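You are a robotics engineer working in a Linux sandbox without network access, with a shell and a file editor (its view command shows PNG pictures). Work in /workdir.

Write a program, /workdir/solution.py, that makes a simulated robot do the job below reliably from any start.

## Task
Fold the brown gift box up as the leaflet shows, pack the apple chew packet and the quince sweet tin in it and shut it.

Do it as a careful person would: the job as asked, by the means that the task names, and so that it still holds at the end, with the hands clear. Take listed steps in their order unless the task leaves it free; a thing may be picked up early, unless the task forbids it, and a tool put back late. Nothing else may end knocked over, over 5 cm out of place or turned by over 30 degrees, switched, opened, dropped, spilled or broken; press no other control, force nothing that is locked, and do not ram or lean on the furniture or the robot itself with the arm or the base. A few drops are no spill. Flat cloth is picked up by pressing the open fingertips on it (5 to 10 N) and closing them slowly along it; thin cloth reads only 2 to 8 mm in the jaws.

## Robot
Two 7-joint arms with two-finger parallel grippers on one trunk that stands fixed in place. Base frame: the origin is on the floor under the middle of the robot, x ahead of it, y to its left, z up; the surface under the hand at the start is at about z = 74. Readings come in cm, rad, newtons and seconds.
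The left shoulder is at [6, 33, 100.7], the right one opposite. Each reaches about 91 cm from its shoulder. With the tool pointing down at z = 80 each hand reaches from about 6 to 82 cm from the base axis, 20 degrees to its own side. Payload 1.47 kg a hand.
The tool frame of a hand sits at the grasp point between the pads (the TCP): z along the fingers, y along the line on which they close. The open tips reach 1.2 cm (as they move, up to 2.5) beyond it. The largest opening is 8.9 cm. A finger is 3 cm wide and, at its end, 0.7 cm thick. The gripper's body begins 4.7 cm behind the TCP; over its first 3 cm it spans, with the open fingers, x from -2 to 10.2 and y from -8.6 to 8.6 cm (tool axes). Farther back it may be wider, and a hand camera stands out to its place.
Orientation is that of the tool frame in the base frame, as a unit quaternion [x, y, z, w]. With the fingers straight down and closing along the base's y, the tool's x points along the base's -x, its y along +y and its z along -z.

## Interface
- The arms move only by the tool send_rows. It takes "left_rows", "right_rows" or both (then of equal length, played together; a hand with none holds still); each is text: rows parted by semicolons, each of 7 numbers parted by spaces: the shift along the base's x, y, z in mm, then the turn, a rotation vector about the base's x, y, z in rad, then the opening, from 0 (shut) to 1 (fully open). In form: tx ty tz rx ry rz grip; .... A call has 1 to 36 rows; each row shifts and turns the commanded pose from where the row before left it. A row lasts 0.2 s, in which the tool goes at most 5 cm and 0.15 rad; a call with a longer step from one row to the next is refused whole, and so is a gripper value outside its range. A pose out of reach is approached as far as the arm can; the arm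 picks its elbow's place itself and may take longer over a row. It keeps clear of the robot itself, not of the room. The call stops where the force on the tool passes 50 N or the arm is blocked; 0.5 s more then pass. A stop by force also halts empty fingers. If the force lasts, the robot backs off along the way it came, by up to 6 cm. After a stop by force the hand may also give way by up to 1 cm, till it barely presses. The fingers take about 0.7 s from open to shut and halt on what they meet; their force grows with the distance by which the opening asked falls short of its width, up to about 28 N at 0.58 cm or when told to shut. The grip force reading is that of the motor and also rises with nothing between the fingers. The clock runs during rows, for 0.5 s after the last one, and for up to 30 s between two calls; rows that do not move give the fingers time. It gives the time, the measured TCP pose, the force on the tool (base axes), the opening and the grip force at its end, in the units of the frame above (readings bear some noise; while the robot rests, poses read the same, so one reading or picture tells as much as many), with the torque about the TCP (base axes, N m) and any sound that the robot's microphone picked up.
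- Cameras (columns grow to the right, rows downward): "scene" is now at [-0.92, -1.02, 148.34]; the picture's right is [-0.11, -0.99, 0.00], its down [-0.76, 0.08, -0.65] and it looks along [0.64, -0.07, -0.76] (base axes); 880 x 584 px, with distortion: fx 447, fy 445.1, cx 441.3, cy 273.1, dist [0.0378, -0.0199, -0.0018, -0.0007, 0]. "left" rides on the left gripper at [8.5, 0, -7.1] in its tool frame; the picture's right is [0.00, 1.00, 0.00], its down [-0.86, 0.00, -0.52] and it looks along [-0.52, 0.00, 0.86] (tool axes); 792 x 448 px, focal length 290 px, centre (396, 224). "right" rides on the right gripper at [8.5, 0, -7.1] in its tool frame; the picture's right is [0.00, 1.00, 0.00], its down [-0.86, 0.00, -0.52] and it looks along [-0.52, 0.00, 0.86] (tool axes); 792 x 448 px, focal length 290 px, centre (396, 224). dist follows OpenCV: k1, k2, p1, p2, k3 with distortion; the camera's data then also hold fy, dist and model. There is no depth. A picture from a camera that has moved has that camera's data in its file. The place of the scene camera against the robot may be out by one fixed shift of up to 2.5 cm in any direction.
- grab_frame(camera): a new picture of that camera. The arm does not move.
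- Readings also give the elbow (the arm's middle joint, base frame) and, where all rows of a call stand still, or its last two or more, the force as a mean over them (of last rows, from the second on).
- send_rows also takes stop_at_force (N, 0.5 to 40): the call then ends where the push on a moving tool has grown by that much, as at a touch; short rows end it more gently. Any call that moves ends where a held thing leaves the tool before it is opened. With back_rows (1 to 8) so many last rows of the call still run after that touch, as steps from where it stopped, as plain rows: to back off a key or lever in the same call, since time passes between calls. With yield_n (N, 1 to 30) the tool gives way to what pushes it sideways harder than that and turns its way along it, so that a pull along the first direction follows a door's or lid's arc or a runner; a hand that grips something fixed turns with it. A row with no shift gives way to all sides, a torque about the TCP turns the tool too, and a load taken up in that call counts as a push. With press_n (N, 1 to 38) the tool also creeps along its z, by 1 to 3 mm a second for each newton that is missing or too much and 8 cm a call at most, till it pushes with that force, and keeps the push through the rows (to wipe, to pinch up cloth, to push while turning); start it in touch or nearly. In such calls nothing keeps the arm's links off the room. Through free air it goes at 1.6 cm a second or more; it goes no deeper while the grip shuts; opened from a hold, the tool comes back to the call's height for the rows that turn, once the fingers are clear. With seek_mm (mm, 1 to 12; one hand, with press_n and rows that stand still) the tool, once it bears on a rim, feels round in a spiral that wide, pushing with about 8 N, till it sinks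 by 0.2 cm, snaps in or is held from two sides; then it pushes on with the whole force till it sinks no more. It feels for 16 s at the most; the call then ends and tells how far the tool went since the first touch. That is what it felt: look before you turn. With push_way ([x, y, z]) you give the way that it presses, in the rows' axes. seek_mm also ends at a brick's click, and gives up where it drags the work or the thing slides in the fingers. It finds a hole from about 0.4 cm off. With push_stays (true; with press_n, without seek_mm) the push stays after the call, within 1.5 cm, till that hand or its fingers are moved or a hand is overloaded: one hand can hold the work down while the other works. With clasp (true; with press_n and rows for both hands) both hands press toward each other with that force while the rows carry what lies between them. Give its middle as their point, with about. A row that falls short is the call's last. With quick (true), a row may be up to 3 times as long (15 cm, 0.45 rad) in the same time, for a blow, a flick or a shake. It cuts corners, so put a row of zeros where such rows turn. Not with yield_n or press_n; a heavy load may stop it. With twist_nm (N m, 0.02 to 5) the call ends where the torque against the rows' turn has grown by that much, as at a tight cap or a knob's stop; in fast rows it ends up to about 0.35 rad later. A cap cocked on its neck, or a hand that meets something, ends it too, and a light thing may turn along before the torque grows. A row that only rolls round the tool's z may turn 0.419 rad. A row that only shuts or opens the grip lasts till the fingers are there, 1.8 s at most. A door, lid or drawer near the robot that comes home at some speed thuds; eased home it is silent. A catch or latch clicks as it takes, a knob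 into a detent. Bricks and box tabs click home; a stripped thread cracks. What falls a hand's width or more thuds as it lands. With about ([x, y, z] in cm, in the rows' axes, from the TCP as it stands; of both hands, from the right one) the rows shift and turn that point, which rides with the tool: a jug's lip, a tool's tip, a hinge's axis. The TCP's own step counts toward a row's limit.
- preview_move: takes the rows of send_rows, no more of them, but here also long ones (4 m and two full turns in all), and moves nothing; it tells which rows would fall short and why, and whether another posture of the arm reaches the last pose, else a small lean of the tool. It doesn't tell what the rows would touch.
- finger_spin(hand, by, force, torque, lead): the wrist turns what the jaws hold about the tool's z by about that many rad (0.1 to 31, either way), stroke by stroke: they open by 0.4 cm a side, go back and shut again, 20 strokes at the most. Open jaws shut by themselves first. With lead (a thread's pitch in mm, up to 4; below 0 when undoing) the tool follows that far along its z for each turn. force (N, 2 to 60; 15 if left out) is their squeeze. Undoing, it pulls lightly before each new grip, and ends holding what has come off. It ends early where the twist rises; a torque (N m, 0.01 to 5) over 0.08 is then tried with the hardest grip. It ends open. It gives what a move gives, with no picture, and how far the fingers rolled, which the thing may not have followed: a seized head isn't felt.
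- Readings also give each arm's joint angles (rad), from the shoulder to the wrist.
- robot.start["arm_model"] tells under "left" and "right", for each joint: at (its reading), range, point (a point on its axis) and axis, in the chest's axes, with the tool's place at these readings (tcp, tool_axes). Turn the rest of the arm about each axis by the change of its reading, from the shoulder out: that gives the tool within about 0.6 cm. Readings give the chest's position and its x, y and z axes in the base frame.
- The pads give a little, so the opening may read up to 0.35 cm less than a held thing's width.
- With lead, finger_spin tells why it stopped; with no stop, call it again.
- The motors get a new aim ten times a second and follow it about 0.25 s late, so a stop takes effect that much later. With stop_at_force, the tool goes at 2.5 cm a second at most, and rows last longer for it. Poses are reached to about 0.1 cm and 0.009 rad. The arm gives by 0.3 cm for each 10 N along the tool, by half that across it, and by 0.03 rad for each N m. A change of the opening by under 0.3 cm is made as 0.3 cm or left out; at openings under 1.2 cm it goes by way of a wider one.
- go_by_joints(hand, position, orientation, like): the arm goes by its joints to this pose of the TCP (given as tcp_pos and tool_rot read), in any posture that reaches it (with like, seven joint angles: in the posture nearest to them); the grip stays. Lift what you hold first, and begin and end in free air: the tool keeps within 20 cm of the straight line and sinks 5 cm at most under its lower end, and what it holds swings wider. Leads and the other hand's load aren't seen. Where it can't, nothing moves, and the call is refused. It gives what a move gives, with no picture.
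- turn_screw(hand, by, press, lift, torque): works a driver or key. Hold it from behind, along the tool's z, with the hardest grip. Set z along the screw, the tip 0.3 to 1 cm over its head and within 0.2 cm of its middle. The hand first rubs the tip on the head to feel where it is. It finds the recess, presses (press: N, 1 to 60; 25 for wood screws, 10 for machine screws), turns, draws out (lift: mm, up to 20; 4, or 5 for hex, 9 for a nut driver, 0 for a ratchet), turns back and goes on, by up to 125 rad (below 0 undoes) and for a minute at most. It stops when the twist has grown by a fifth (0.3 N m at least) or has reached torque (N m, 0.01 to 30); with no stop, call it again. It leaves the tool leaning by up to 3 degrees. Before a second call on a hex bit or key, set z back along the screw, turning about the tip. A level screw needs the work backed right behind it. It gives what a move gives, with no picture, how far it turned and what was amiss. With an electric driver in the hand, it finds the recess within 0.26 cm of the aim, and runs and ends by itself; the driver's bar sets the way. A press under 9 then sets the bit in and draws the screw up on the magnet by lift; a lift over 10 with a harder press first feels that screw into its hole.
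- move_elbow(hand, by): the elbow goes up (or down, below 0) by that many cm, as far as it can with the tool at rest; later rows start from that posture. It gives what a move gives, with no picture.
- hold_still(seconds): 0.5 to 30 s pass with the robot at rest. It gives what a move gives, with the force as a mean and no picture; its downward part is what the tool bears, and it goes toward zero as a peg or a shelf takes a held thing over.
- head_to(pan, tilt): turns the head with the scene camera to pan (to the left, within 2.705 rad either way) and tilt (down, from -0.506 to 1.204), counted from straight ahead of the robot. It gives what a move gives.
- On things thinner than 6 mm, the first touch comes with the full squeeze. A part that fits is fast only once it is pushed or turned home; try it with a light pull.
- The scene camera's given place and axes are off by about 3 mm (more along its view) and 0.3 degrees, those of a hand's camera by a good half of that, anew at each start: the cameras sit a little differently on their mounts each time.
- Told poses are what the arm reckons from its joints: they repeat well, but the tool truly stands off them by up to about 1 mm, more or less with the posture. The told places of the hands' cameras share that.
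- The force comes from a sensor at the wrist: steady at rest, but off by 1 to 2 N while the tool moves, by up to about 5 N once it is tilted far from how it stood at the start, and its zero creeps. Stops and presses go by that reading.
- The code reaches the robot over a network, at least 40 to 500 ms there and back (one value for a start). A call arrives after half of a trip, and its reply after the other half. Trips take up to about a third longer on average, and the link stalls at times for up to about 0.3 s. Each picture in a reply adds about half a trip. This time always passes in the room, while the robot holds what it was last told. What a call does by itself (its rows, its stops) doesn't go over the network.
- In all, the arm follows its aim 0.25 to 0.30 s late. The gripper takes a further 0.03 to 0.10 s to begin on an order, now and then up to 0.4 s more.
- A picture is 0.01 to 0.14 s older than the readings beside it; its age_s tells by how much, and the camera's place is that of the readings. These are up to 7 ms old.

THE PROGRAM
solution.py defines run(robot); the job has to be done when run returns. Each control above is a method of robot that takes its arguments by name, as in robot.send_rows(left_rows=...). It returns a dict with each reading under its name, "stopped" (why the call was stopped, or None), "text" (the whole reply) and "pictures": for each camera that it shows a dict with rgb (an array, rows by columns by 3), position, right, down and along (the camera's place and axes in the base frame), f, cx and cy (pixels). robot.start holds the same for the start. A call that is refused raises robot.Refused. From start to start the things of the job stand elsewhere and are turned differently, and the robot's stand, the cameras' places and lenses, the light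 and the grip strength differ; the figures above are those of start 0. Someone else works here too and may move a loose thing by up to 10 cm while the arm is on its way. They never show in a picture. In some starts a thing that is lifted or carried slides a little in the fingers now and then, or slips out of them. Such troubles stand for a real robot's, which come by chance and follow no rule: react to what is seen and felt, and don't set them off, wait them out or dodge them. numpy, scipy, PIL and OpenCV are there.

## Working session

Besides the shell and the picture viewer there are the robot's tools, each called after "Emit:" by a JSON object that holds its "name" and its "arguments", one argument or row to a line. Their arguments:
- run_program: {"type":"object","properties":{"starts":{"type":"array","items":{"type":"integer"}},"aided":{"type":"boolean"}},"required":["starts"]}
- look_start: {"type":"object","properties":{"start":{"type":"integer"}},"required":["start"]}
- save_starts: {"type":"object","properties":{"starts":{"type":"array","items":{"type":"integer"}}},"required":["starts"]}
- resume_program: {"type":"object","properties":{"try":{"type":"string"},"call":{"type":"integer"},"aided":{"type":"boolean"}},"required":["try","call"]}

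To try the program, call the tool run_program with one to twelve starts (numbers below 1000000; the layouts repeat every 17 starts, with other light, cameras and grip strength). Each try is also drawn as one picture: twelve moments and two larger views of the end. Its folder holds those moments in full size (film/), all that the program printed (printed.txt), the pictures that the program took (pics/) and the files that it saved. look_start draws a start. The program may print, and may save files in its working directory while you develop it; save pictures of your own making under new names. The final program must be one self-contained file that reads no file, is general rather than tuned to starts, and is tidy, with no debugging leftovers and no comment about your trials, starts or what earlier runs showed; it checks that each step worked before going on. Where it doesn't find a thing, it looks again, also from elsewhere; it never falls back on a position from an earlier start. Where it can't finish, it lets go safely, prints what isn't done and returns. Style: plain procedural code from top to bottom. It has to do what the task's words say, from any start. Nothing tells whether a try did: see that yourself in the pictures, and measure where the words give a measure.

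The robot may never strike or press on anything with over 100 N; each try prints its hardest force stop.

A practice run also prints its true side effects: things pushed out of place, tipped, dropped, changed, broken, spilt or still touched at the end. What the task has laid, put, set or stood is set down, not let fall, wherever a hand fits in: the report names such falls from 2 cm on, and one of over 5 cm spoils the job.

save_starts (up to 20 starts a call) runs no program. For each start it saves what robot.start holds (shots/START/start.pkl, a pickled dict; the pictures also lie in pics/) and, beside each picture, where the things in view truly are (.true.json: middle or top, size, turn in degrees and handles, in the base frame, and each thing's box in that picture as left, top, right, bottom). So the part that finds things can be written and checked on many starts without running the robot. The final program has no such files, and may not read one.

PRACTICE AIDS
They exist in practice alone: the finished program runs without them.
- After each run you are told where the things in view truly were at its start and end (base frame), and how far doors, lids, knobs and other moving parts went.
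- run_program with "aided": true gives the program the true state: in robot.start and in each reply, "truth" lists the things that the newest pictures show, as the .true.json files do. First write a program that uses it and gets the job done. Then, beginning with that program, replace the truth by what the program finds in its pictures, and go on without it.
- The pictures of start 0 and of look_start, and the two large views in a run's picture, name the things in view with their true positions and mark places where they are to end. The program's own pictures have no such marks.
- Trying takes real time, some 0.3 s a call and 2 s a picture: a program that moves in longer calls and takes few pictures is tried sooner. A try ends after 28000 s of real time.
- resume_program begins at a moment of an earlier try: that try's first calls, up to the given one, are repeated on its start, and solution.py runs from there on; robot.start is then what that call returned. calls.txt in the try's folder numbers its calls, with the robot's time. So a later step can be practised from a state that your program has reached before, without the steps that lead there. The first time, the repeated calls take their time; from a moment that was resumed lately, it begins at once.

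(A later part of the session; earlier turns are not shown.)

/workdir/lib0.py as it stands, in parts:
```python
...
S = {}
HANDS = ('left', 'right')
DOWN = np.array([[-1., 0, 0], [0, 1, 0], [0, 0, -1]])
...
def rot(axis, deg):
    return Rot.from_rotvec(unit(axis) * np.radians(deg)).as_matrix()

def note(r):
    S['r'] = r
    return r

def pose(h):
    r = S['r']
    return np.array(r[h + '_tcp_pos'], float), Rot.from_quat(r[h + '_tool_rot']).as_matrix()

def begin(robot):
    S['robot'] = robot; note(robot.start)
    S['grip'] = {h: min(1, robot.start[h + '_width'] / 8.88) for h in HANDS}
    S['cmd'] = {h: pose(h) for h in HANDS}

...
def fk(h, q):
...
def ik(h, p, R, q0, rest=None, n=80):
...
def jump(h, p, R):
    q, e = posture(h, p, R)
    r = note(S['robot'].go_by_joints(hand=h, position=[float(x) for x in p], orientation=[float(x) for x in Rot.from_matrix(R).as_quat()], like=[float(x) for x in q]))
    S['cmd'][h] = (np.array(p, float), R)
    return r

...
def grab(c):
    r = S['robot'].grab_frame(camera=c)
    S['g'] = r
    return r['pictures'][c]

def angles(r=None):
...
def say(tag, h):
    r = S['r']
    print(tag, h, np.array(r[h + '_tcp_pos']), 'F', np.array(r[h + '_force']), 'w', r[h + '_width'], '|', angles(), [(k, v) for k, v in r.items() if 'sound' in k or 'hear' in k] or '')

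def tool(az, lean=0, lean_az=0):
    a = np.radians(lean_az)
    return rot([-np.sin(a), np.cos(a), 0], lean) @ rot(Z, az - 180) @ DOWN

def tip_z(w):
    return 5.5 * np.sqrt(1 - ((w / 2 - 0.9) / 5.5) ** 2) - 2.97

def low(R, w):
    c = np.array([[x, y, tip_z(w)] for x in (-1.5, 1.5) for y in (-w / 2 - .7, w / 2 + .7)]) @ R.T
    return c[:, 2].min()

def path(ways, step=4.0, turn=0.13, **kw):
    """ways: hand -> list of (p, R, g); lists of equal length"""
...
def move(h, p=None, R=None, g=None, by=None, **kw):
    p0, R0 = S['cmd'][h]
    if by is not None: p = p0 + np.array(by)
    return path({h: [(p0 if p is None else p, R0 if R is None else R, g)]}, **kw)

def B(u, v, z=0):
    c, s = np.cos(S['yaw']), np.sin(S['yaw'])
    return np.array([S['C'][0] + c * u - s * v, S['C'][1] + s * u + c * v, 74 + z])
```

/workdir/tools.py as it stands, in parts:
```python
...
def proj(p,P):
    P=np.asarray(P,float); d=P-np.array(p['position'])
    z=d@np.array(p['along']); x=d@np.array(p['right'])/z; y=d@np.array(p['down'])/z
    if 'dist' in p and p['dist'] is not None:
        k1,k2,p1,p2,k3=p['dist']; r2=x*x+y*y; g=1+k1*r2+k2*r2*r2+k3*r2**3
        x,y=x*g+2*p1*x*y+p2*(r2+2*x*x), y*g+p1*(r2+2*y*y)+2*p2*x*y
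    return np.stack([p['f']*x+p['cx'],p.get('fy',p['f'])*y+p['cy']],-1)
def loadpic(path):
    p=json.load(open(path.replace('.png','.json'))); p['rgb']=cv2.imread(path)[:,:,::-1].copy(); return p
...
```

View /workdir/tmp/a.png

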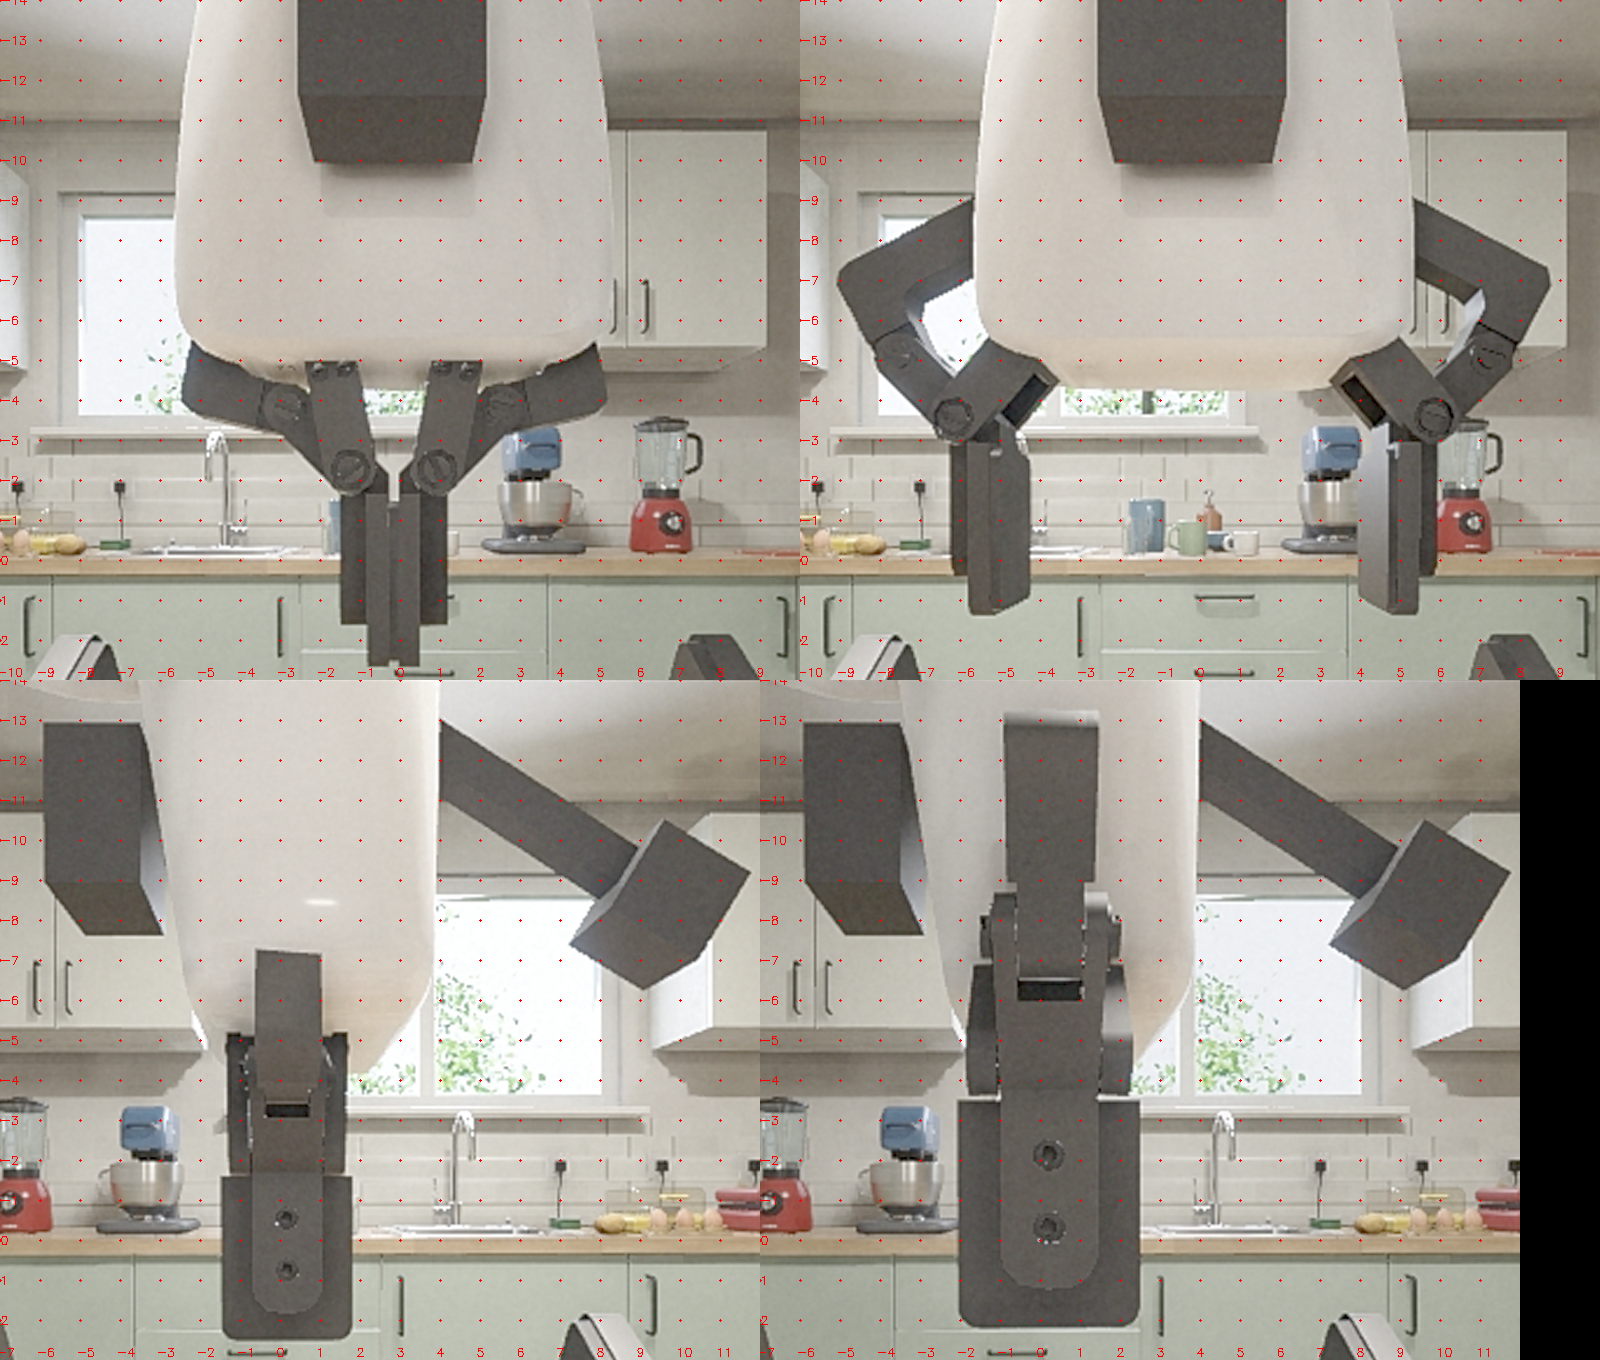

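```bash
cd /workdir; sed -i 's/- 2.97$/- 3.01/; s#-w / 2 - .7, w / 2 + .7#-w / 2 - .47, w / 2 + .47#' lib0.py; cat >> lib0.py <<'EOF'

def press(h, n):
    g = S['grip'][h]
    r = note(S['robot'].send_rows(**{h + '_rows': ';'.join(['0 0 0 0 0 0 %.4f' % g] * 3)}, press_n=n, push_way=[0, 0, -1], push_stays=True))
    S['cmd'][h] = pose(h)
    return r
EOF
cat > e3.py <<'EOF'
def run(robot):
    begin(robot)
    S['C'] = [55.8, -1.7]; S['yaw'] = 0
    RL = tool(0, 25, 45); RR = tool(180)
    jump('left', [52, 30, 100], tool(0))
    jump('right', [45, -25, 100], tool(90))
    grab('scene')
    move('right', R=tool(135))
    path({'left': [(B(3.5, 3, 8), RL, 0)], 'right': [(B(-14.5, -3.5, 8), RR, 0)]})
    r = move('left', by=[0, 0, -4.8]); 
    press('left', 15); say('press', 'left')
    move('right', by=[0, 0, -5])
    z0 = 76.41
    def P(rad, a, dz=0):
        a = np.radians(a)
        p = B(-5.32 - rad * np.cos(a) - 1.5, -3.5); p[2] = z0 + dz + rad * np.sin(a); return p
    for rad in (6.6, 6.2, 6.0, 5.9, 5.8, 5.7, 5.6, 5.5):
        r = move('right', P(rad, 0, -.07), step=.3); say('rad %g' % rad, 'right')
        if r['right_force'][0] < -5: break
    for a in (2, 4, 6, 10, 15, 20, 30, 45, 60):
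        move('right', P(rad, a), step=.3); say('a %g' % a, 'right')
    say('', 'left')
    move('right', by=[-3,0,0]); say('free', 'right')
    note(robot.hold_still(seconds=5)); say('5s', 'right')
    grab('scene'); print(angles(S['g']))
EOF
cat lib0.py e3.py > solution.py
```

```text
(no output)
```

Emit:
{"name": "run_program", "arguments": {
  "starts": [8],
  "aided": true
}}

```text
start 8: the program ran to its end; ended at 39 s after 26 calls; force stops 0; side effects: gift box is still touched; picture: runs/008_start8/film.png
truly, at the start (base frame, cm): brown gift box middle [55.8, -1.7, 74.1], turned -90.0 degrees; apple chew packet middle [68.6, -42.4, 74.9], turned -47.0 degrees; brown gift box inside top [56.2, -1.7, 74.3], turned -90.0 degrees; quince sweet tin middle [63.2, 31.4, 74.9], turned 92.0 degrees
truly, at the end (base frame, cm): brown gift box middle [56.1, -1.8, 74.1], turned -90.0 degrees; apple chew packet middle [68.6, -42.4, 74.9], turned -47.0 degrees; quince sweet tin middle [63.2, 31.4, 74.9], turned 92.0 degrees; brown gift box back wall middle [64.6, -1.8, 74.1], turned to -0.0 degrees (shut 90.0, open 0.0); brown gift box front wall middle [47.7, -1.9, 74.2], turned to 0.7 degrees (shut 90.0, open 0.0); brown gift box left back ear middle [64.4, 9.1, 74.2], turned to 0.0 degrees (shut 90.0, open 0.0); brown gift box left outer wall middle [56.0, 10.1, 74.2], turned to 0.0 degrees (shut 90.0, open 0.0); brown gift box right front ear middle [47.9, -12.8, 74.2], turned to -0.0 degrees (shut 90.0, open 0.0); brown gift box left wall top middle [56.0, 13.5, 74.2], turned to -0.0 degrees (shut 90.0, open 0.0); brown gift box lid middle [72.9, -1.7, 74.2], turned to 0.1 degrees (shut 90.0, open 0.0); brown gift box left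 front ear middle [47.7, 9.0, 74.2], turned to -0.0 degrees (shut 90.0, open 0.0); brown gift box left lid wing middle [72.8, 8.2, 74.2], turned to 0.0 degrees (shut 90.0, open 0.0); brown gift box right outer wall middle [56.2, -13.7, 74.2], turned to 0.0 degrees (shut 90.0, open 0.0); brown gift box left inner wall middle [56.0, 16.8, 74.2], turned to -0.0 degrees (shut 90.0, open 0.0); brown gift box right wall top middle [56.3, -17.1, 74.2], turned to -0.0 degrees (shut 90.0, open 0.0); brown gift box right inner wall middle [56.3, -20.4, 74.2], turned to -0.0 degrees (shut 90.0, open 0.0)
truly, parts that move: brown gift box left inner wall turns from 90 (shut) to 0 (open) degrees: 0 at the start, 0 to 0 on the way, -0 at the end; brown gift box left wall top turns from 90 (shut) to 0 (open) degrees: 0 at the start, 0 to 0 on the way, -0 at the end; brown gift box left outer wall turns from 90 (shut) to 0 (open) degrees: -0 at the start, -0 to 0.1 on the way, 0 at the end; brown gift box left front ear turns from 90 (shut) to 0 (open) degrees: -0 at the start, -0 to -0 on the way, -0 at the end; brown gift box left back ear turns from 90 (shut) to 0 (open) degrees: 0 at the start, 0 to 0 on the way, 0 at the end; brown gift box left lid wing turns from 90 (shut) to 0 (open) degrees: 0 at the start, 0 to 0 on the way, 0 at the end; brown gift box front wall turns from 90 (shut) to 0 (open) degrees: 0 at the start, 0 to 4.1 on the way, 0.7 at the end; brown gift box back wall turns from 90 (shut) to 0 (open) degrees: -0 at the start, -0 to 1 on the way, -0 at the end
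press left [59.49  1.31 76.98] F [-4.7  3.6 14.9] w 0.0 | box [55.9, -1.8, 74.1] -90.0 t0 
rad 6.6 right [42.38 -5.21 76.42] F [-1.4 -0.4  2.9] w 0.0 | box [55.9, -1.8, 74.1] -90.0 t0 
rad 6.2 right [42.7  -5.21 76.42] F [-1.4  0.4  2.2] w 0.0 | box [55.9, -1.8, 74.1] -90.0 t0 
rad 6 right [42.94 -5.22 76.41] F [-1.5  0.3  2.5] w 0.0 | box [55.9, -1.8, 74.1] -90.0 t0 
rad 5.9 right [42.96 -5.22 76.41] F [-2.6  0.2  3.3] w 0.0 | box [55.9, -1.8, 74.1] -90.0 t0 
rad 5.8 right [42.97 -5.22 76.41] F [-4.8 -1.5  5. ] w 0.0 | box [56.0, -1.8, 74.1] -90.0 t0 
rad 5.7 right [43.01 -5.21 76.41] F [-6.  -1.4  5.4] w 0.0 | box [56.0, -1.8, 74.1] -90.0 t0 
a 2 right [43.09 -5.27 76.44] F [-3.4 -0.5 -0.1] w 0.0 | box [56.1, -1.8, 74.1] -90.0 t0 
a 4 right [43.11 -5.28 76.68] F [-2.8 -0.4 -0.3] w 0.0 | box [56.1, -1.8, 74.2] -90.0 t0, front wall=2.4 
a 6 right [43.15 -5.34 76.82] F [-2.9 -0.5 -1.4] w 0.0 | box [56.1, -1.8, 74.2] -90.0 t0, front wall=3.4 
a 10 right [43.18 -5.28 77.21] F [-2.6 -0.8 -0.4] w 0.0 | box [56.1, -1.8, 74.2] -90.0 t1, front wall=4.1, back wall=1 
a 15 right [43.47 -5.2  77.96] F [0.4 0.4 0.2] w 0.0 | box [56.1, -1.8, 74.1] -90.0 t0, front wall=0.8 
a 20 right [43.64 -5.2  78.41] F [0.  0.2 0.2] w 0.0 | box [56.1, -1.8, 74.1] -90.0 t0, front wall=0.8 
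a 30 right [44.06 -5.18 79.34] F [-0.3  0.3 -0.1] w 0.0 | box [56.1, -1.8, 74.1] -90.0 t0, front wall=0.8 
a 45 right [44.96 -5.14 80.57] F [0.2 0.5 0.2] w 0.0 | box [56.1, -1.8, 74.1] -90.0 t0, front wall=0.8 
a 60 right [46.15 -5.21 81.42] F [0.1 0.1 0.1] w 0.0 | box [56.1, -1.8, 74.1] -90.0 t0, front wall=0.8 
 left [59.65  1.27 76.96] F [-1.7  2.5 15.5] w 0.0 | box [56.1, -1.8, 74.1] -90.0 t0, front wall=0.8 
free right [43.15 -5.22 81.36] F [0.4 0.1 0. ] w 0.0 | box [56.1, -1.8, 74.1] -90.0 t0, front wall=0.8 
5s right [43.18 -5.2  81.36] F [ 0.1  0.3 -0.1] w 0.0 | box [56.1, -1.8, 74.1] -90.0 t0, front wall=0.7 
box [56.1, -1.8, 74.1] -90.0 t0, front wall=0.7
```

```bash
cd /workdir; cat > e3.py <<'EOF'
def run(robot):
    begin(robot)
    S['C'] = [55.8, -1.7]; S['yaw'] = 0
    RL = tool(90, 30, 20); RR = tool(180)
    jump('left', [52, 30, 100], tool(0))
    jump('right', [45, -25, 100], tool(90))
    grab('scene')
    move('right', R=tool(135))
    path({'left': [(B(1.5, -1, 8), RL, 0)], 'right': [(B(-14.5, -2.5, 8), RR, 0)]})
    r = move('left', by=[0, 0, -4.8]); 
    press('left', 25); say('press', 'left')
    move('right', by=[0, 0, -5])
    z0 = 76.41
    def P(rad, a, dz=0):
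        a = np.radians(a)
        p = B(-5.32 - rad * np.cos(a) - 1.5, -2.5); p[2] = z0 + dz + rad * np.sin(a); return p
    for rad in (6.6, 6.0, 5.8, 5.7, 5.6, 5.5, 5.4, 5.3):
        r = move('right', P(rad, 0, -.07), step=.3); say('rad %g' % rad, 'right')
        if r['right_force'][0] < -8: break
    for a in (2, 4, 6, 10, 15, 20, 30, 45):
        move('right', P(rad, a), step=.3); r = note(robot.hold_still(seconds=.5)); say('a %g' % a, 'right')
    say('', 'left')
    move('right', by=[-3,0,0]); say('free', 'right')
    note(robot.hold_still(seconds=5)); say('5s', 'right')
    grab('scene'); print(angles(S['g']))
EOF
cat lib0.py e3.py > solution.py
```

```text
(no output)
```

Emit:
{"name": "run_program", "arguments": {
  "starts": [8],
  "aided": true
}}

```text
start 8: the program ran to its end; ended at 46 s after 33 calls; force stops 0; side effects: gift box is still touched; picture: runs/009_start8/film.png
truly, at the start (base frame, cm): brown gift box middle [55.8, -1.7, 74.1], turned -90.0 degrees; apple chew packet middle [68.6, -42.4, 74.9], turned -47.0 degrees; brown gift box inside top [56.2, -1.7, 74.3], turned -90.0 degrees; quince sweet tin middle [63.2, 31.4, 74.9], turned 92.0 degrees
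truly, at the end (base frame, cm): brown gift box middle [56.2, -1.8, 74.1], turned -90.0 degrees; apple chew packet middle [68.6, -42.4, 74.9], turned -47.0 degrees; quince sweet tin middle [63.2, 31.4, 74.9], turned 92.0 degrees; brown gift box back wall middle [64.7, -1.8, 74.1], turned to 0.0 degrees (shut 90.0, open 0.0); brown gift box front wall middle [47.8, -1.8, 74.2], turned to 0.0 degrees (shut 90.0, open 0.0); brown gift box right outer wall middle [56.2, -13.7, 74.2], turned to 0.0 degrees (shut 90.0, open 0.0); brown gift box right front ear middle [47.9, -12.7, 74.2], turned to 0.0 degrees (shut 90.0, open 0.0); brown gift box left outer wall middle [56.2, 10.1, 74.2], turned to 0.0 degrees (shut 90.0, open 0.0); brown gift box left back ear middle [64.5, 9.1, 74.2], turned to 0.0 degrees (shut 90.0, open 0.0); brown gift box right wall top middle [56.3, -17.1, 74.2], turned to -0.0 degrees (shut 90.0, open 0.0); brown gift box lid middle [73.0, -1.7, 74.1], turned to -0.0 degrees (shut 90.0, open 0.0); brown gift box left front ear middle [47.9, 9.1, 74.2], turned to 0.0 degrees (shut 90.0, open 0.0); brown gift box left wall top middle [56.2, 13.5, 74.2], turned to -0.0 degrees (shut 90.0, open 0.0); brown gift box right inner wall middle [56.3, -20.4, 74.2], turned to -0.0 degrees (shut 90.0, open 0.0); brown gift box left lid wing middle [73.0, 8.2, 74.2], turned to 0.0 degrees (shut 90.0, open 0.0); brown gift box left inner wall middle [56.2, 16.8, 74.2], turned to -0.0 degrees (shut 90.0, open 0.0)
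truly, parts that move: brown gift box left inner wall turns from 90 (shut) to 0 (open) degrees: 0 at the start, 0 to 0 on the way, -0 at the end; brown gift box left wall top turns from 90 (shut) to 0 (open) degrees: 0 at the start, 0 to 0 on the way, -0 at the end; brown gift box left outer wall turns from 90 (shut) to 0 (open) degrees: -0 at the start, -0 to -0 on the way, 0 at the end; brown gift box left front ear turns from 90 (shut) to 0 (open) degrees: -0 at the start, -0 to -0 on the way, 0 at the end; brown gift box left back ear turns from 90 (shut) to 0 (open) degrees: 0 at the start, 0 to 0 on the way, 0 at the end; brown gift box left lid wing turns from 90 (shut) to 0 (open) degrees: 0 at the start, 0 to 0 on the way, 0 at the end; brown gift box front wall turns from 90 (shut) to 0 (open) degrees: 0 at the start, 0 to 11.2 on the way, 0 at the end; brown gift box back wall turns from 90 (shut) to 0 (open) degrees: -0 at the start, -0 to -0 on the way, 0 at the end
press left [57.46 -2.79 76.71] F [-4.1  3.7 17.8] w 0.0 | box [55.9, -1.7, 74.1] -90.0 t0 
rad 6.6 right [42.43 -4.18 76.45] F [0.  0.3 0.1] w 0.0 | box [55.9, -1.7, 74.1] -90.0 t0 
rad 6 right [42.95 -4.22 76.44] F [-1.7  0.2 -0.2] w 0.0 | box [55.9, -1.7, 74.1] -90.0 t0 
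rad 5.8 right [43.04 -4.21 76.44] F [-5.4 -1.2  1. ] w 0.0 | box [56.0, -1.8, 74.1] -90.0 t0 
rad 5.7 right [43.05 -4.21 76.44] F [-6.9 -1.9  1.8] w 0.0 | box [56.0, -1.8, 74.1] -90.0 t0 
rad 5.6 right [43.16 -4.17 76.42] F [-6.5 -0.8  1.2] w 0.0 | box [56.1, -1.7, 74.1] -90.0 t0 
rad 5.5 right [43.16 -4.17 76.42] F [-8.2 -0.2  2.2] w 0.0 | box [56.1, -1.7, 74.1] -90.0 t0 
a 2 right [43.2  -4.2  76.52] F [-6.6  0.2  0.2] w 0.0 | box [56.2, -1.8, 74.1] -90.0 t0, front wall=0.8 
a 4 right [43.19 -4.2  76.65] F [-6.6 -0.3 -0.7] w 0.0 | box [56.2, -1.8, 74.1] -90.0 t0, front wall=2 
a 6 right [43.2  -4.19 76.89] F [-5.8 -0.1 -0.8] w 0.0 | box [56.2, -1.8, 74.1] -90.0 t0, front wall=4.2 
a 10 right [43.25 -4.19 77.18] F [-6.1  0.2 -1.1] w 0.0 | box [56.2, -1.8, 74.1] -90.0 t0, front wall=7.1 
a 15 right [43.38 -4.23 77.65] F [-6.2  0.2 -1.7] w 0.0 | box [56.2, -1.8, 74.1] -90.0 t0, front wall=11.2 
a 20 right [43.84 -4.18 78.4 ] F [-0.1  0.2  0. ] w 0.0 | box [56.2, -1.8, 74.1] -90.0 t0 
a 30 right [44.27 -4.2  79.27] F [0.2 0.4 0.2] w 0.0 | box [56.2, -1.8, 74.1] -90.0 t0 
a 45 right [45.07 -4.18 80.41] F [-0.1  0.3  0.1] w 0.0 | box [56.2, -1.8, 74.1] -90.0 t0 
 left [57.79 -2.86 76.71] F [-1.3  2.9 23.9] w 0.0 | box [56.2, -1.8, 74.1] -90.0 t0 
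free right [42.12 -4.25 80.39] F [0.3 0.3 0. ] w 0.0 | box [56.2, -1.8, 74.1] -90.0 t0 
5s right [42.09 -4.25 80.41] F [0.2 0.4 0.2] w 0.0 | box [56.2, -1.8, 74.1] -90.0 t0 
box [56.2, -1.8, 74.1] -90.0 t0
```

```bash
cd /workdir; cat >> lib0.py <<'EOF'

def at(target, R, point, g=None):
    return (np.array(target, float) - R @ np.array(point, float), R, g)

def ang(name, r=None):
    for a in (r or S['r'])['truth']:
        if a['name'] == 'brown gift box ' + name: return a['now']
EOF
cat > e3.py <<'EOF'
def run(robot):
    begin(robot)
    S['C'] = [55.8, -1.7]; S['yaw'] = 0
    RL = tool(90, 35, 20); RR = tool(175)
    jump('left', [52, 30, 100], tool(0))
    jump('right', [45, -25, 100], tool(90))
    grab('scene')
    move('right', R=tool(135))
    w = 4.44; tz = tip_z(w)
    F1 = np.array([-1.5, w / 2 + .23, tz]); F2 = F1 * [1, -1, 1]
    path({'left': [(B(2.5, 0, 7.5), RL, 0)], 'right': [at(B(-13, 2.45, 5), RR, F1, .5)]})
    r = move('left', by=[0, 0, -4.5]); 
    press('left', 20); say('press', 'left')
    S['C'] = [55.9, -1.7]
    go = lambda *a, **k: path({'right': list(a)}, **k)
    go(at(B(-12.5, 2.45, 1), RR, F1), at(B(-12.3, 2.45, -.03), RR, F1), at(B(-11.6, 2.45, -.05), RR, F1), at(B(-11.15, 2.45, -.05), RR, F1), step=.5); say('bite', 'right')
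    R1 = rot(X, 7) @ RR
    go(at(B(-11.1, 2.45, .75), R1, F1), step=.2); say('lift', 'right')
    R2 = rot(Z, 5) @ R1
    a = at(B(-11.1, 2.45, .75), R2, F1); go(a, turn=.03); say('both', 'right')
    f2 = a[0] + R2 @ F2
    R3 = rot(Z, 5) @ R2
    go(at(f2, R3, F2), turn=.03); say('second', 'right')
    def P(a, rad):
        k = np.clip((a - 6) / 14, 0, 1)
        R = rot(Z, 5 * (1 - np.clip((a - 20) / 10, 0, 1))) @ rot(X, 7 * (1 - k)) @ DOWN
        a = np.radians(a)
        return at(B(-5.32 - rad * np.cos(a) - .15 * np.sin(a), -2.45, rad * np.sin(a) + .15 - .15 * np.cos(a) - .55), R, F2)
    last = 6
    for a in (10, 15, 20, 25, 30, 40, 50, 60, 50, 40, 30, 40, 60, 75, 90, 80, 70, 60, 50, 70, 90):
        rad = np.interp(a, [10, 30, 50], [5.7, 5.75, 6.1])
        go(*[P(b, rad) for b in np.linspace(last, a, 4)[1:]]); last = a
        r = S['r']; f = -np.array(r['right_force']); t = np.radians(ang('front wall') or 0)
        say('a %g M %.1f' % (a, 6.26 * (f[0] * np.sin(t) + f[2] * np.cos(t))), 'right')
    for d in (1, 1, 1, 1):
        move('right', by=[d, 0, -d * .4]); say('on', 'right')
    for d in (1, 1, 1, 1, 2):
        move('right', by=[-d, 0, 0]); say('back', 'right')
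    note(robot.hold_still(seconds=10)); say('10s', 'right')
    grab('scene'); print(angles(S['g']))
EOF
cat lib0.py e3.py > solution.py
```

```text
(no output)
```

Emit:
{"name": "run_program", "arguments": {
  "starts": [8],
  "aided": true
}}

```text
start 8: the program ran to its end; ended at 67 s after 43 calls; force stops 0; side effects: none; picture: runs/010_start8/film.png
truly, at the start (base frame, cm): brown gift box middle [55.8, -1.7, 74.1], turned -90.0 degrees; apple chew packet middle [68.6, -42.4, 74.9], turned -47.0 degrees; brown gift box inside top [56.2, -1.7, 74.3], turned -90.0 degrees; quince sweet tin middle [63.2, 31.4, 74.9], turned 92.0 degrees
truly, at the end (base frame, cm): brown gift box middle [56.6, -1.7, 74.2], turned -90.0 degrees; apple chew packet middle [68.6, -42.4, 74.9], turned -47.0 degrees; brown gift box inside top [57.0, -1.7, 74.3], turned -90.0 degrees; quince sweet tin middle [63.2, 31.4, 74.9], turned 92.0 degrees; brown gift box front wall middle [48.2, -1.7, 74.2], turned to -0.0 degrees (shut 90.0, open 0.0); brown gift box back wall middle [65.0, -1.8, 74.2], turned to -0.0 degrees (shut 90.0, open 0.0); brown gift box right front ear middle [48.3, -12.6, 74.2], turned to 0.0 degrees (shut 90.0, open 0.0); brown gift box left outer wall middle [56.6, 10.2, 74.2], turned to 0.0 degrees (shut 90.0, open 0.0); brown gift box right outer wall middle [56.6, -13.6, 74.2], turned to 0.0 degrees (shut 90.0, open 0.0); brown gift box left front ear middle [48.3, 9.1, 74.2], turned to 0.0 degrees (shut 90.0, open 0.0); brown gift box left back ear middle [64.9, 9.1, 74.2], turned to 0.0 degrees (shut 90.0, open 0.0); brown gift box right back ear middle [64.9, -12.6, 74.2], turned to 0.0 degrees (shut 90.0, open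 0.0); brown gift box lid middle [73.3, -1.8, 74.1], turned to 0.0 degrees (shut 90.0, open 0.0); brown gift box left wall top middle [56.6, 13.5, 74.2], turned to -0.0 degrees (shut 90.0, open 0.0); brown gift box right wall top middle [56.6, -17.0, 74.2], turned to -0.0 degrees (shut 90.0, open 0.0); brown gift box left lid wing middle [73.4, 8.2, 74.2], turned to 0.0 degrees (shut 90.0, open 0.0)
truly, parts that move: brown gift box left inner wall turns from 90 (shut) to 0 (open) degrees: 0 at the start, 0 to 0 on the way, 0 at the end; brown gift box left wall top turns from 90 (shut) to 0 (open) degrees: 0 at the start, 0 to 0 on the way, -0 at the end; brown gift box left outer wall turns from 90 (shut) to 0 (open) degrees: -0 at the start, -0 to -0 on the way, 0 at the end; brown gift box left front ear turns from 90 (shut) to 0 (open) degrees: -0 at the start, -0 to -0 on the way, 0 at the end; brown gift box left back ear turns from 90 (shut) to 0 (open) degrees: 0 at the start, 0 to 0 on the way, 0 at the end; brown gift box left lid wing turns from 90 (shut) to 0 (open) degrees: 0 at the start, 0 to 0 on the way, 0 at the end; brown gift box front wall turns from 90 (shut) to 0 (open) degrees: 0 at the start, 0 to 0 on the way, -0 at the end; brown gift box back wall turns from 90 (shut) to 0 (open) degrees: -0 at the start, -0 to -0 on the way, -0 at the end
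.2] -90.0 t0 
a 40 M -2.5 right [44.47 -1.79 79.7 ] F [0.1 0.2 0.4] w 4.48 | box [56.6, -1.7, 74.2] -90.0 t0 
a 50 M -0.0 right [45.17 -1.82 80.53] F [0.4 0.4 0. ] w 4.48 | box [56.6, -1.7, 74.2] -90.0 t0 
a 60 M -0.0 right [45.99 -1.82 81.13] F [0.2 0.3 0. ] w 4.48 | box [56.6, -1.7, 74.2] -90.0 t0 
a 50 M -2.5 right [45.13 -1.74 80.55] F [ 0.3 -0.2  0.4] w 4.48 | box [56.6, -1.7, 74.2] -90.0 t0 
a 40 M -0.6 right [44.53 -1.81 79.67] F [0.3 0.3 0.1] w 4.48 | box [56.6, -1.7, 74.2] -90.0 t0 
a 30 M -2.5 right [44.1  -1.79 78.69] F [-0.1  0.3  0.4] w 4.48 | box [56.6, -1.7, 74.2] -90.0 t0 
a 40 M -0.6 right [44.52 -1.83 79.63] F [-0.1  0.   0.1] w 4.48 | box [56.6, -1.7, 74.2] -90.0 t0 
a 60 M -2.5 right [45.96 -1.78 81.17] F [0.  0.2 0.4] w 4.48 | box [56.6, -1.7, 74.2] -90.0 t0 
a 75 M -0.6 right [47.41 -1.79 81.79] F [-0.1 -0.1  0.1] w 4.48 | box [56.6, -1.7, 74.2] -90.0 t0 
a 90 M -1.9 right [49.01 -1.81 82.05] F [0.1 0.2 0.3] w 4.48 | box [56.6, -1.7, 74.2] -90.0 t0 
a 80 M -2.5 right [47.96 -1.77 81.93] F [0.  0.1 0.4] w 4.48 | box [56.6, -1.7, 74.2] -90.0 t0 
a 70 M -0.6 right [46.89 -1.8  81.62] F [ 0.1 -0.1  0.1] w 4.48 | box [56.6, -1.7, 74.2] -90.0 t0 
a 60 M -1.3 right [45.99 -1.79 81.16] F [0.6 0.6 0.2] w 4.48 | box [56.6, -1.7, 74.2] -90.0 t0 
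a 50 M -2.5 right [45.14 -1.77 80.58] F [0.4 0.3 0.4] w 4.48 | box [56.6, -1.7, 74.2] -90.0 t0 
a 70 M 1.3 right [46.96 -1.83 81.67] F [ 0.1  0.  -0.2] w 4.48 | box [56.6, -1.7, 74.2] -90.0 t0 
a 90 M 1.9 right [48.98 -1.76 82.09] F [ 0.1  0.3 -0.3] w 4.48 | box [56.6, -1.7, 74.2] -90.0 t0 
on right [49.99 -1.8  81.66] F [-0.1  0.3  0.2] w 4.48 | box [56.6, -1.7, 74.2] -90.0 t0 
on right [50.97 -1.76 81.24] F [0.3 0.1 0.1] w 4.48 | box [56.6, -1.7, 74.2] -90.0 t0 
on right [52.   -1.81 80.88] F [ 0.1  0.1 -0.1] w 4.48 | box [56.6, -1.7, 74.2] -90.0 t0 
on right [53.01 -1.77 80.48] F [-0.2  0.3 -0.3] w 4.48 | box [56.6, -1.7, 74.2] -90.0 t0 
back right [52.   -1.8  80.42] F [0.1 0.1 0.1] w 4.48 | box [56.6, -1.7, 74.2] -90.0 t0 
back right [50.98 -1.8  80.44] F [ 0.1 -0.1  0. ] w 4.48 | box [56.6, -1.7, 74.2] -90.0 t0 
back right [50.01 -1.8  80.47] F [ 0.   0.  -0.3] w 4.48 | box [56.6, -1.7, 74.2] -90.0 t0 
back right [49.03 -1.78 80.47] F [ 0.3  0.  -0.1] w 4.48 | box [56.6, -1.7, 74.2] -90.0 t0 
back right [46.97 -1.83 80.39] F [0.1 0.1 0.3] w 4.48 | box [56.6, -1.7, 74.2] -90.0 t0 
10s right [46.97 -1.79 80.43] F [0.6 0.4 0.4] w 4.48 | box [56.6, -1.7, 74.2] -90.0 t0 
box [56.6, -1.7, 74.2] -90.0 t0
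```

```bash
cd /workdir; head -12 runs/010_start8/printed.txt
```

```text
left hand out of reach, approached as far as the arm can row 1 (row 1: the arm is stretched; short by 2.3 cm and 0.0 rad)
press left [58.05 -1.65 79.75] F [ 0.  -0.1 -0.1] w 0.0 | box [55.8, -1.7, 74.1] -90.0 t0 
bite right [43.09 -1.62 76.35] F [-2.  -0.2  3.3] w 4.48 | box [56.3, -1.7, 74.2] -90.0 t0 
lift right [43.21 -1.86 76.82] F [0.  0.  0.2] w 4.48 | box [56.4, -1.7, 74.2] -90.0 t0 
both right [43.42 -2.08 76.82] F [-0.1  0.1  0.2] w 4.48 | box [56.4, -1.7, 74.2] -90.0 t0 
second right [43.22 -2.15 76.84] F [0.3 0.3 0.4] w 4.48 | box [56.5, -1.7, 74.2] -90.0 t0 
a 10 M -0.0 right [43.34 -2.1  76.99] F [0.1 0.  0. ] w 4.48 | box [56.6, -1.7, 74.2] -90.0 t0 
a 15 M -1.3 right [43.41 -1.99 77.37] F [-0.6  0.5  0.2] w 4.48 | box [56.6, -1.7, 74.2] -90.0 t0 
a 20 M -0.6 right [43.54 -1.89 77.76] F [0.2 0.  0.1] w 4.48 | box [56.6, -1.7, 74.2] -90.0 t0 
a 25 M -1.3 right [43.8  -1.83 78.22] F [0.3 0.2 0.2] w 4.48 | box [56.6, -1.7, 74.2] -90.0 t0 
a 30 M -1.9 right [44.09 -1.78 78.71] F [-0.2  0.2  0.3] w 4.48 | box [56.6, -1.7, 74.2] -90.0 t0 
a 40 M -2.5 right [44.47 -1.79 79.7 ] F [0.1 0.2 0.4] w 4.48 | box [56.6, -1.7, 74.2] -90.0 t0 
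```

```bash
cd /workdir; cat > dry.py <<'EOF'
"""Kinematic dry run of solution.py: reports poses that the arm model can't reach."""
import sys, pickle, runpy, numpy as np
from lib0 import *
class Dry:
    class Refused(Exception): pass
    def __init__(s, n):
        s.start = pickle.load(open(f'shots/{n}/start.pkl', 'rb')); s.start['truth'] = []
        s.q = {h: np.array(s.start[h + '_joint angles']) for h in HANDS}
        s.P = {h: fk(h, s.q[h])[:2] for h in HANDS}; s.n = 0
    def out(s):
        s.n += 1
        r = dict(s.start)
        for h in HANDS:
            r[h + '_tcp_pos'] = s.P[h][0].tolist(); r[h + '_tool_rot'] = Rot.from_matrix(s.P[h][1]).as_quat().tolist(); r[h + '_joint angles'] = s.q[h].tolist()
        return r
    def send_rows(s, **k):
        for h in HANDS:
            if h + '_rows' not in k: continue
            worst = 0; jump = False
            for row in k[h + '_rows'].split(';'):
                a = np.array(row.split(), float); p, R = s.P[h]
                s.P[h] = (p + a[:3] / 10, Rot.from_rotvec(a[3:6]).as_matrix() @ R)
                q, e = ik(h, *s.P[h], s.q[h], n=14)
                jump |= abs(q[6]) > 3.0 or abs(q[6] - s.q[h][6]) > 3
                worst = max(worst, e); s.q[h] = q
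            P = fk(h, s.q[h])[2]; d = np.linalg.norm(P[4] - P[0])
            if worst > 3e-3 or jump or d > 63.5: print('DRY call', s.n + 1, h, 'err %.3f' % worst, 'j7' if jump else '', 'stretch %.1f' % d, s.q[h], file=sys.stderr)
        return s.out()
    def go_by_joints(s, hand, position, orientation, like=None):
        s.P[hand] = (np.array(position), Rot.from_quat(orientation).as_matrix())
        s.q[hand], e = ik(hand, *s.P[hand], like)
        if e > 1e-3: print('DRY jump fails', hand, e, file=sys.stderr)
        return s.out()
    def __getattr__(s, n): return lambda **k: s.out()
runpy.run_path('solution.py')['run'](Dry(int(sys.argv[1])))
EOF
sed -i 's/RL = tool(90, 35, 20)/RL = tool(0, 32, 65)/; s/B(2.5, 0, 7.5)/B(2, 0, 7.5)/' e3.py; cat lib0.py e3.py > solution.py; python3 dry.py 8 >/dev/null
```

```text
(no output)
```

Emit:
{"name": "run_program", "arguments": {
  "starts": [8],
  "aided": true
}}

```text
start 8: the program ran to its end; ended at 68 s after 43 calls; force stops 0; side effects: gift box is still touched; picture: runs/011_start8/film.png
truly, at the start (base frame, cm): brown gift box middle [55.8, -1.7, 74.1], turned -90.0 degrees; apple chew packet middle [68.6, -42.4, 74.9], turned -47.0 degrees; brown gift box inside top [56.2, -1.7, 74.3], turned -90.0 degrees; quince sweet tin middle [63.2, 31.4, 74.9], turned 92.0 degrees
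truly, at the end (base frame, cm): brown gift box middle [56.3, -1.9, 74.1], turned -90.0 degrees; apple chew packet middle [68.6, -42.4, 74.9], turned -47.0 degrees; brown gift box inside top [56.7, -1.9, 74.3], turned -90.0 degrees; quince sweet tin middle [63.2, 31.4, 74.9], turned 92.0 degrees; brown gift box front wall middle [47.9, -2.0, 74.2], turned to 0.2 degrees (shut 90.0, open 0.0); brown gift box back wall middle [64.8, -1.9, 74.2], turned to 0.0 degrees (shut 90.0, open 0.0); brown gift box left outer wall middle [56.2, 10.0, 74.2], turned to 0.0 degrees (shut 90.0, open 0.0); brown gift box right outer wall middle [56.4, -13.8, 74.1], turned to 0.0 degrees (shut 90.0, open 0.0); brown gift box left front ear middle [47.9, 8.9, 74.2], turned to 0.0 degrees (shut 90.0, open 0.0); brown gift box left back ear middle [64.6, 9.0, 74.2], turned to 0.0 degrees (shut 90.0, open 0.0); brown gift box right front ear middle [48.1, -12.9, 74.2], turned to 0.0 degrees (shut 90.0, open 0.0); brown gift box right back ear middle [64.7, -12.7, 74.2], turned to 0.0 degrees (shut 90.0, open 0.0); brown gift box lid middle [73.1, -1.8, 74.2], turned to -0.0 degrees (shut 90.0, open 0.0); brown gift box left wall top middle [56.2, 13.3, 74.2], turned to -0.0 degrees (shut 90.0, open 0.0); brown gift box right wall top middle [56.5, -17.2, 74.2], turned to -0.0 degrees (shut 90.0, open 0.0); brown gift box left lid wing middle [73.0, 8.1, 74.2], turned to 0.0 degrees (shut 90.0, open 0.0)
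truly, parts that move: brown gift box left inner wall turns from 90 (shut) to 0 (open) degrees: 0 at the start, 0 to 0 on the way, 0 at the end; brown gift box left wall top turns from 90 (shut) to 0 (open) degrees: 0 at the start, 0 to 0 on the way, -0 at the end; brown gift box left outer wall turns from 90 (shut) to 0 (open) degrees: -0 at the start, -0 to -0 on the way, 0 at the end; brown gift box left front ear turns from 90 (shut) to 0 (open) degrees: -0 at the start, -0 to -0 on the way, 0 at the end; brown gift box left back ear turns from 90 (shut) to 0 (open) degrees: 0 at the start, 0 to 0 on the way, 0 at the end; brown gift box left lid wing turns from 90 (shut) to 0 (open) degrees: 0 at the start, 0 to 0 on the way, 0 at the end; brown gift box front wall turns from 90 (shut) to 0 (open) degrees: 0 at the start, 0 to 7.1 on the way, 0.2 at the end; brown gift box back wall turns from 90 (shut) to 0 (open) degrees: -0 at the start, -0 to -0 on the way, 0 at the end
.0 t0 
a 40 M -0.6 right [44.46 -1.74 79.7 ] F [0.3 0.4 0.1] w 4.48 | box [56.3, -1.9, 74.1] -90.0 t0 
a 50 M -0.6 right [45.07 -1.8  80.59] F [ 0.6 -0.1  0.1] w 4.48 | box [56.3, -1.9, 74.1] -90.0 t0 
a 60 M -0.6 right [45.94 -1.79 81.24] F [-0.1  0.5  0.1] w 4.48 | box [56.3, -1.9, 74.1] -90.0 t0 
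a 50 M -0.6 right [45.06 -1.78 80.58] F [ 0.2 -0.1  0.1] w 4.48 | box [56.3, -1.9, 74.1] -90.0 t0 
a 40 M -1.3 right [44.49 -1.78 79.72] F [0.  0.2 0.2] w 4.48 | box [56.3, -1.9, 74.1] -90.0 t0 
a 30 M -1.2 right [44.05 -1.74 78.72] F [-0.1  0.   0.2] w 4.48 | box [56.3, -1.9, 74.1] -90.0 t0 
a 40 M -1.9 right [44.46 -1.82 79.69] F [0.  0.1 0.3] w 4.48 | box [56.3, -1.9, 74.1] -90.0 t0 
a 60 M 0.0 right [45.94 -1.82 81.27] F [-0.1  0.1  0. ] w 4.48 | box [56.3, -1.9, 74.1] -90.0 t0 
a 75 M -0.0 right [47.41 -1.79 81.84] F [0.1 0.2 0. ] w 4.48 | box [56.3, -1.9, 74.1] -90.0 t0 
a 90 M 1.3 right [48.99 -1.79 82.13] F [ 0.   0.4 -0.2] w 4.48 | box [56.3, -1.9, 74.1] -90.0 t0 
a 80 M 0.6 right [47.92 -1.78 81.99] F [ 0.   0.  -0.1] w 4.48 | box [56.3, -1.9, 74.1] -90.0 t0 
a 70 M -2.5 right [46.89 -1.8  81.68] F [0.  0.  0.4] w 4.48 | box [56.3, -1.9, 74.1] -90.0 t0 
a 60 M -1.3 right [45.99 -1.75 81.22] F [0.2 0.2 0.2] w 4.48 | box [56.3, -1.9, 74.1] -90.0 t0 
a 50 M 0.6 right [45.08 -1.77 80.57] F [ 0.1  0.4 -0.1] w 4.48 | box [56.3, -1.9, 74.1] -90.0 t0 
a 70 M -1.3 right [46.9  -1.76 81.71] F [0.4 0.1 0.2] w 4.48 | box [56.3, -1.9, 74.1] -90.0 t0 
a 90 M -0.6 right [48.96 -1.79 82.07] F [-0.1  0.1  0.1] w 4.48 | box [56.3, -1.9, 74.1] -90.0 t0 
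on right [49.99 -1.78 81.74] F [0.  0.2 0.2] w 4.48 | box [56.3, -1.9, 74.1] -90.0 t0 
on right [50.95 -1.75 81.33] F [ 0.2 -0.1  0. ] w 4.48 | box [56.3, -1.9, 74.1] -90.0 t0 
on right [51.92 -1.8  80.92] F [0.  0.1 0.3] w 4.48 | box [56.3, -1.9, 74.1] -90.0 t0 
on right [52.9  -1.8  80.48] F [-2.3 -0.4  0.1] w 4.48 | box [56.3, -1.9, 74.1] -90.0 t0 
back right [51.98 -1.79 80.54] F [-0.1  0.4  0. ] w 4.48 | box [56.3, -1.9, 74.1] -90.0 t0 
back right [50.95 -1.81 80.5 ] F [-0.2  0.  -0.1] w 4.48 | box [56.3, -1.9, 74.1] -90.0 t0 
back right [49.95 -1.76 80.57] F [ 0.   0.5 -0.3] w 4.48 | box [56.3, -1.9, 74.1] -90.0 t0 
back right [48.99 -1.77 80.5 ] F [0.3 0.4 0.1] w 4.48 | box [56.3, -1.9, 74.1] -90.0 t0 
back right [46.99 -1.85 80.51] F [ 0.2 -0.2  0.1] w 4.48 | box [56.3, -1.9, 74.1] -90.0 t0 
10s right [47.01 -1.81 80.52] F [ 0.3 -0.1  0.2] w 4.48 | box [56.3, -1.9, 74.1] -90.0 t0 
box [56.3, -1.9, 74.1] -90.0 t0
```

```bash
cd /workdir; head -9 runs/011_start8/printed.txt
```

```text
press left [58.03 -1.79 76.75] F [-5.5  4.1 17.8] w 0.0 | box [56.0, -1.8, 74.1] -90.0 t0 
bite right [42.86 -1.57 76.36] F [-3.6  0.   3. ] w 4.48 | box [56.1, -1.8, 74.1] -90.0 t0 
lift right [43.13 -1.89 76.86] F [ 0.   0.5 -0.1] w 4.48 | box [56.2, -1.8, 74.1] -90.0 t0, front wall=1 
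both right [43.2  -1.98 76.77] F [-2.5  0.7  0.2] w 4.44 | box [56.2, -1.8, 74.1] -90.0 t0, front wall=0.6 
second right [43.01 -2.17 76.78] F [-3.3 -0.3 -0.2] w 4.48 | box [56.2, -1.9, 74.1] -90.0 t0, front wall=0.8 
a 10 M 7.6 right [43.11 -2.17 76.91] F [-4.  -0.9 -1. ] w 4.48 | box [56.3, -1.9, 74.1] -90.0 t0, front wall=3.1 
a 15 M 11.7 right [43.12 -2.07 77.28] F [-3.9 -0.5 -1.4] w 4.48 | box [56.3, -1.9, 74.1] -90.0 t0, front wall=7.1 
a 20 M -0.6 right [43.57 -1.96 77.83] F [ 0.1 -0.1  0.1] w 4.48 | box [56.3, -1.9, 74.1] -90.0 t0 
a 25 M -2.5 right [43.72 -1.82 78.33] F [0.1 0.  0.4] w 4.48 | box [56.3, -1.9, 74.1] -90.0 t0 
```

```bash
cd /workdir; python3 -c "
from tools import *
for i in range(17):
    o=[]
    for c in ('left','right'):
        p=loadpic(f'shots/{i}/pics/000_{c}.png')
        if p['position'][0]>48: continue
        for y in ([10,30,45] if c=='left' else [-45,-30,-10]):
            xs=np.arange(33,46,.05); P=np.stack([xs,0*xs+y,0*xs+74],-1); m=proj(p,P)
            ok=(m[:,0]>3)&(m[:,0]<788)&(m[:,1]>0)&(m[:,1]<270)
            if ok.sum()<100: continue
            g=cv2.remap(cv2.blur(p['rgb'],(7,1))[:,:,0].astype(np.float32),m[ok,0][None].astype(np.float32),m[ok,1][None].astype(np.float32),1)[0]
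            d=g[4:]-g[:-4]; k=d.argmax()
            if d[k]>20: o.append((y,round(float(xs[ok][k+2]),1)))
    print(i,o)
"
```

```text
0 [(30, 39.7), (45, 39.7), (-45, 40.0), (-30, 40.0), (-10, 40.0)]
1 [(10, 40.2), (30, 40.0), (45, 40.0), (-45, 39.9), (-30, 40.1), (-10, 39.8)]
2 [(30, 38.7), (45, 44.9), (-45, 45.1), (-30, 45.2)]
3 [(10, 45.2), (30, 44.8), (45, 44.9), (-45, 45.4), (-30, 45.3), (-10, 45.4)]
4 [(10, 40.1), (30, 39.9), (45, 40.0), (-45, 39.9), (-30, 39.9)]
5 [(10, 40.3), (30, 40.0), (45, 40.0)]
6 [(10, 40.1), (30, 40.1), (45, 40.4)]
7 [(30, 40.2), (45, 40.3), (-45, 40.0), (-30, 40.3), (-10, 39.6)]
8 [(30, 40.0), (45, 40.2), (-45, 40.0), (-30, 40.0), (-10, 40.0)]
9 [(10, 40.1), (30, 39.8), (45, 39.9), (-45, 40.1), (-30, 40.1), (-10, 39.8)]
10 [(10, 39.8), (30, 39.8), (45, 39.8), (-45, 40.2), (-30, 40.2), (-10, 43.7)]
11 [(30, 40.2), (45, 40.3), (-45, 40.1), (-30, 40.0), (-10, 41.9)]
12 [(10, 40.5), (30, 40.1), (45, 40.1), (-45, 40.0), (-30, 40.0)]
13 [(30, 40.2), (45, 40.2), (-45, 40.0), (-30, 39.9), (-10, 39.9)]
14 [(30, 40.2), (45, 40.1), (-45, 40.3), (-30, 40.4), (-10, 40.6)]
15 [(10, 39.2), (30, 39.8), (45, 39.8), (-45, 40.2), (-30, 40.2), (-10, 40.2)]
16 [(10, 40.1), (30, 40.1), (45, 40.1), (-45, 39.9), (-30, 39.9), (-10, 43.6)]
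```

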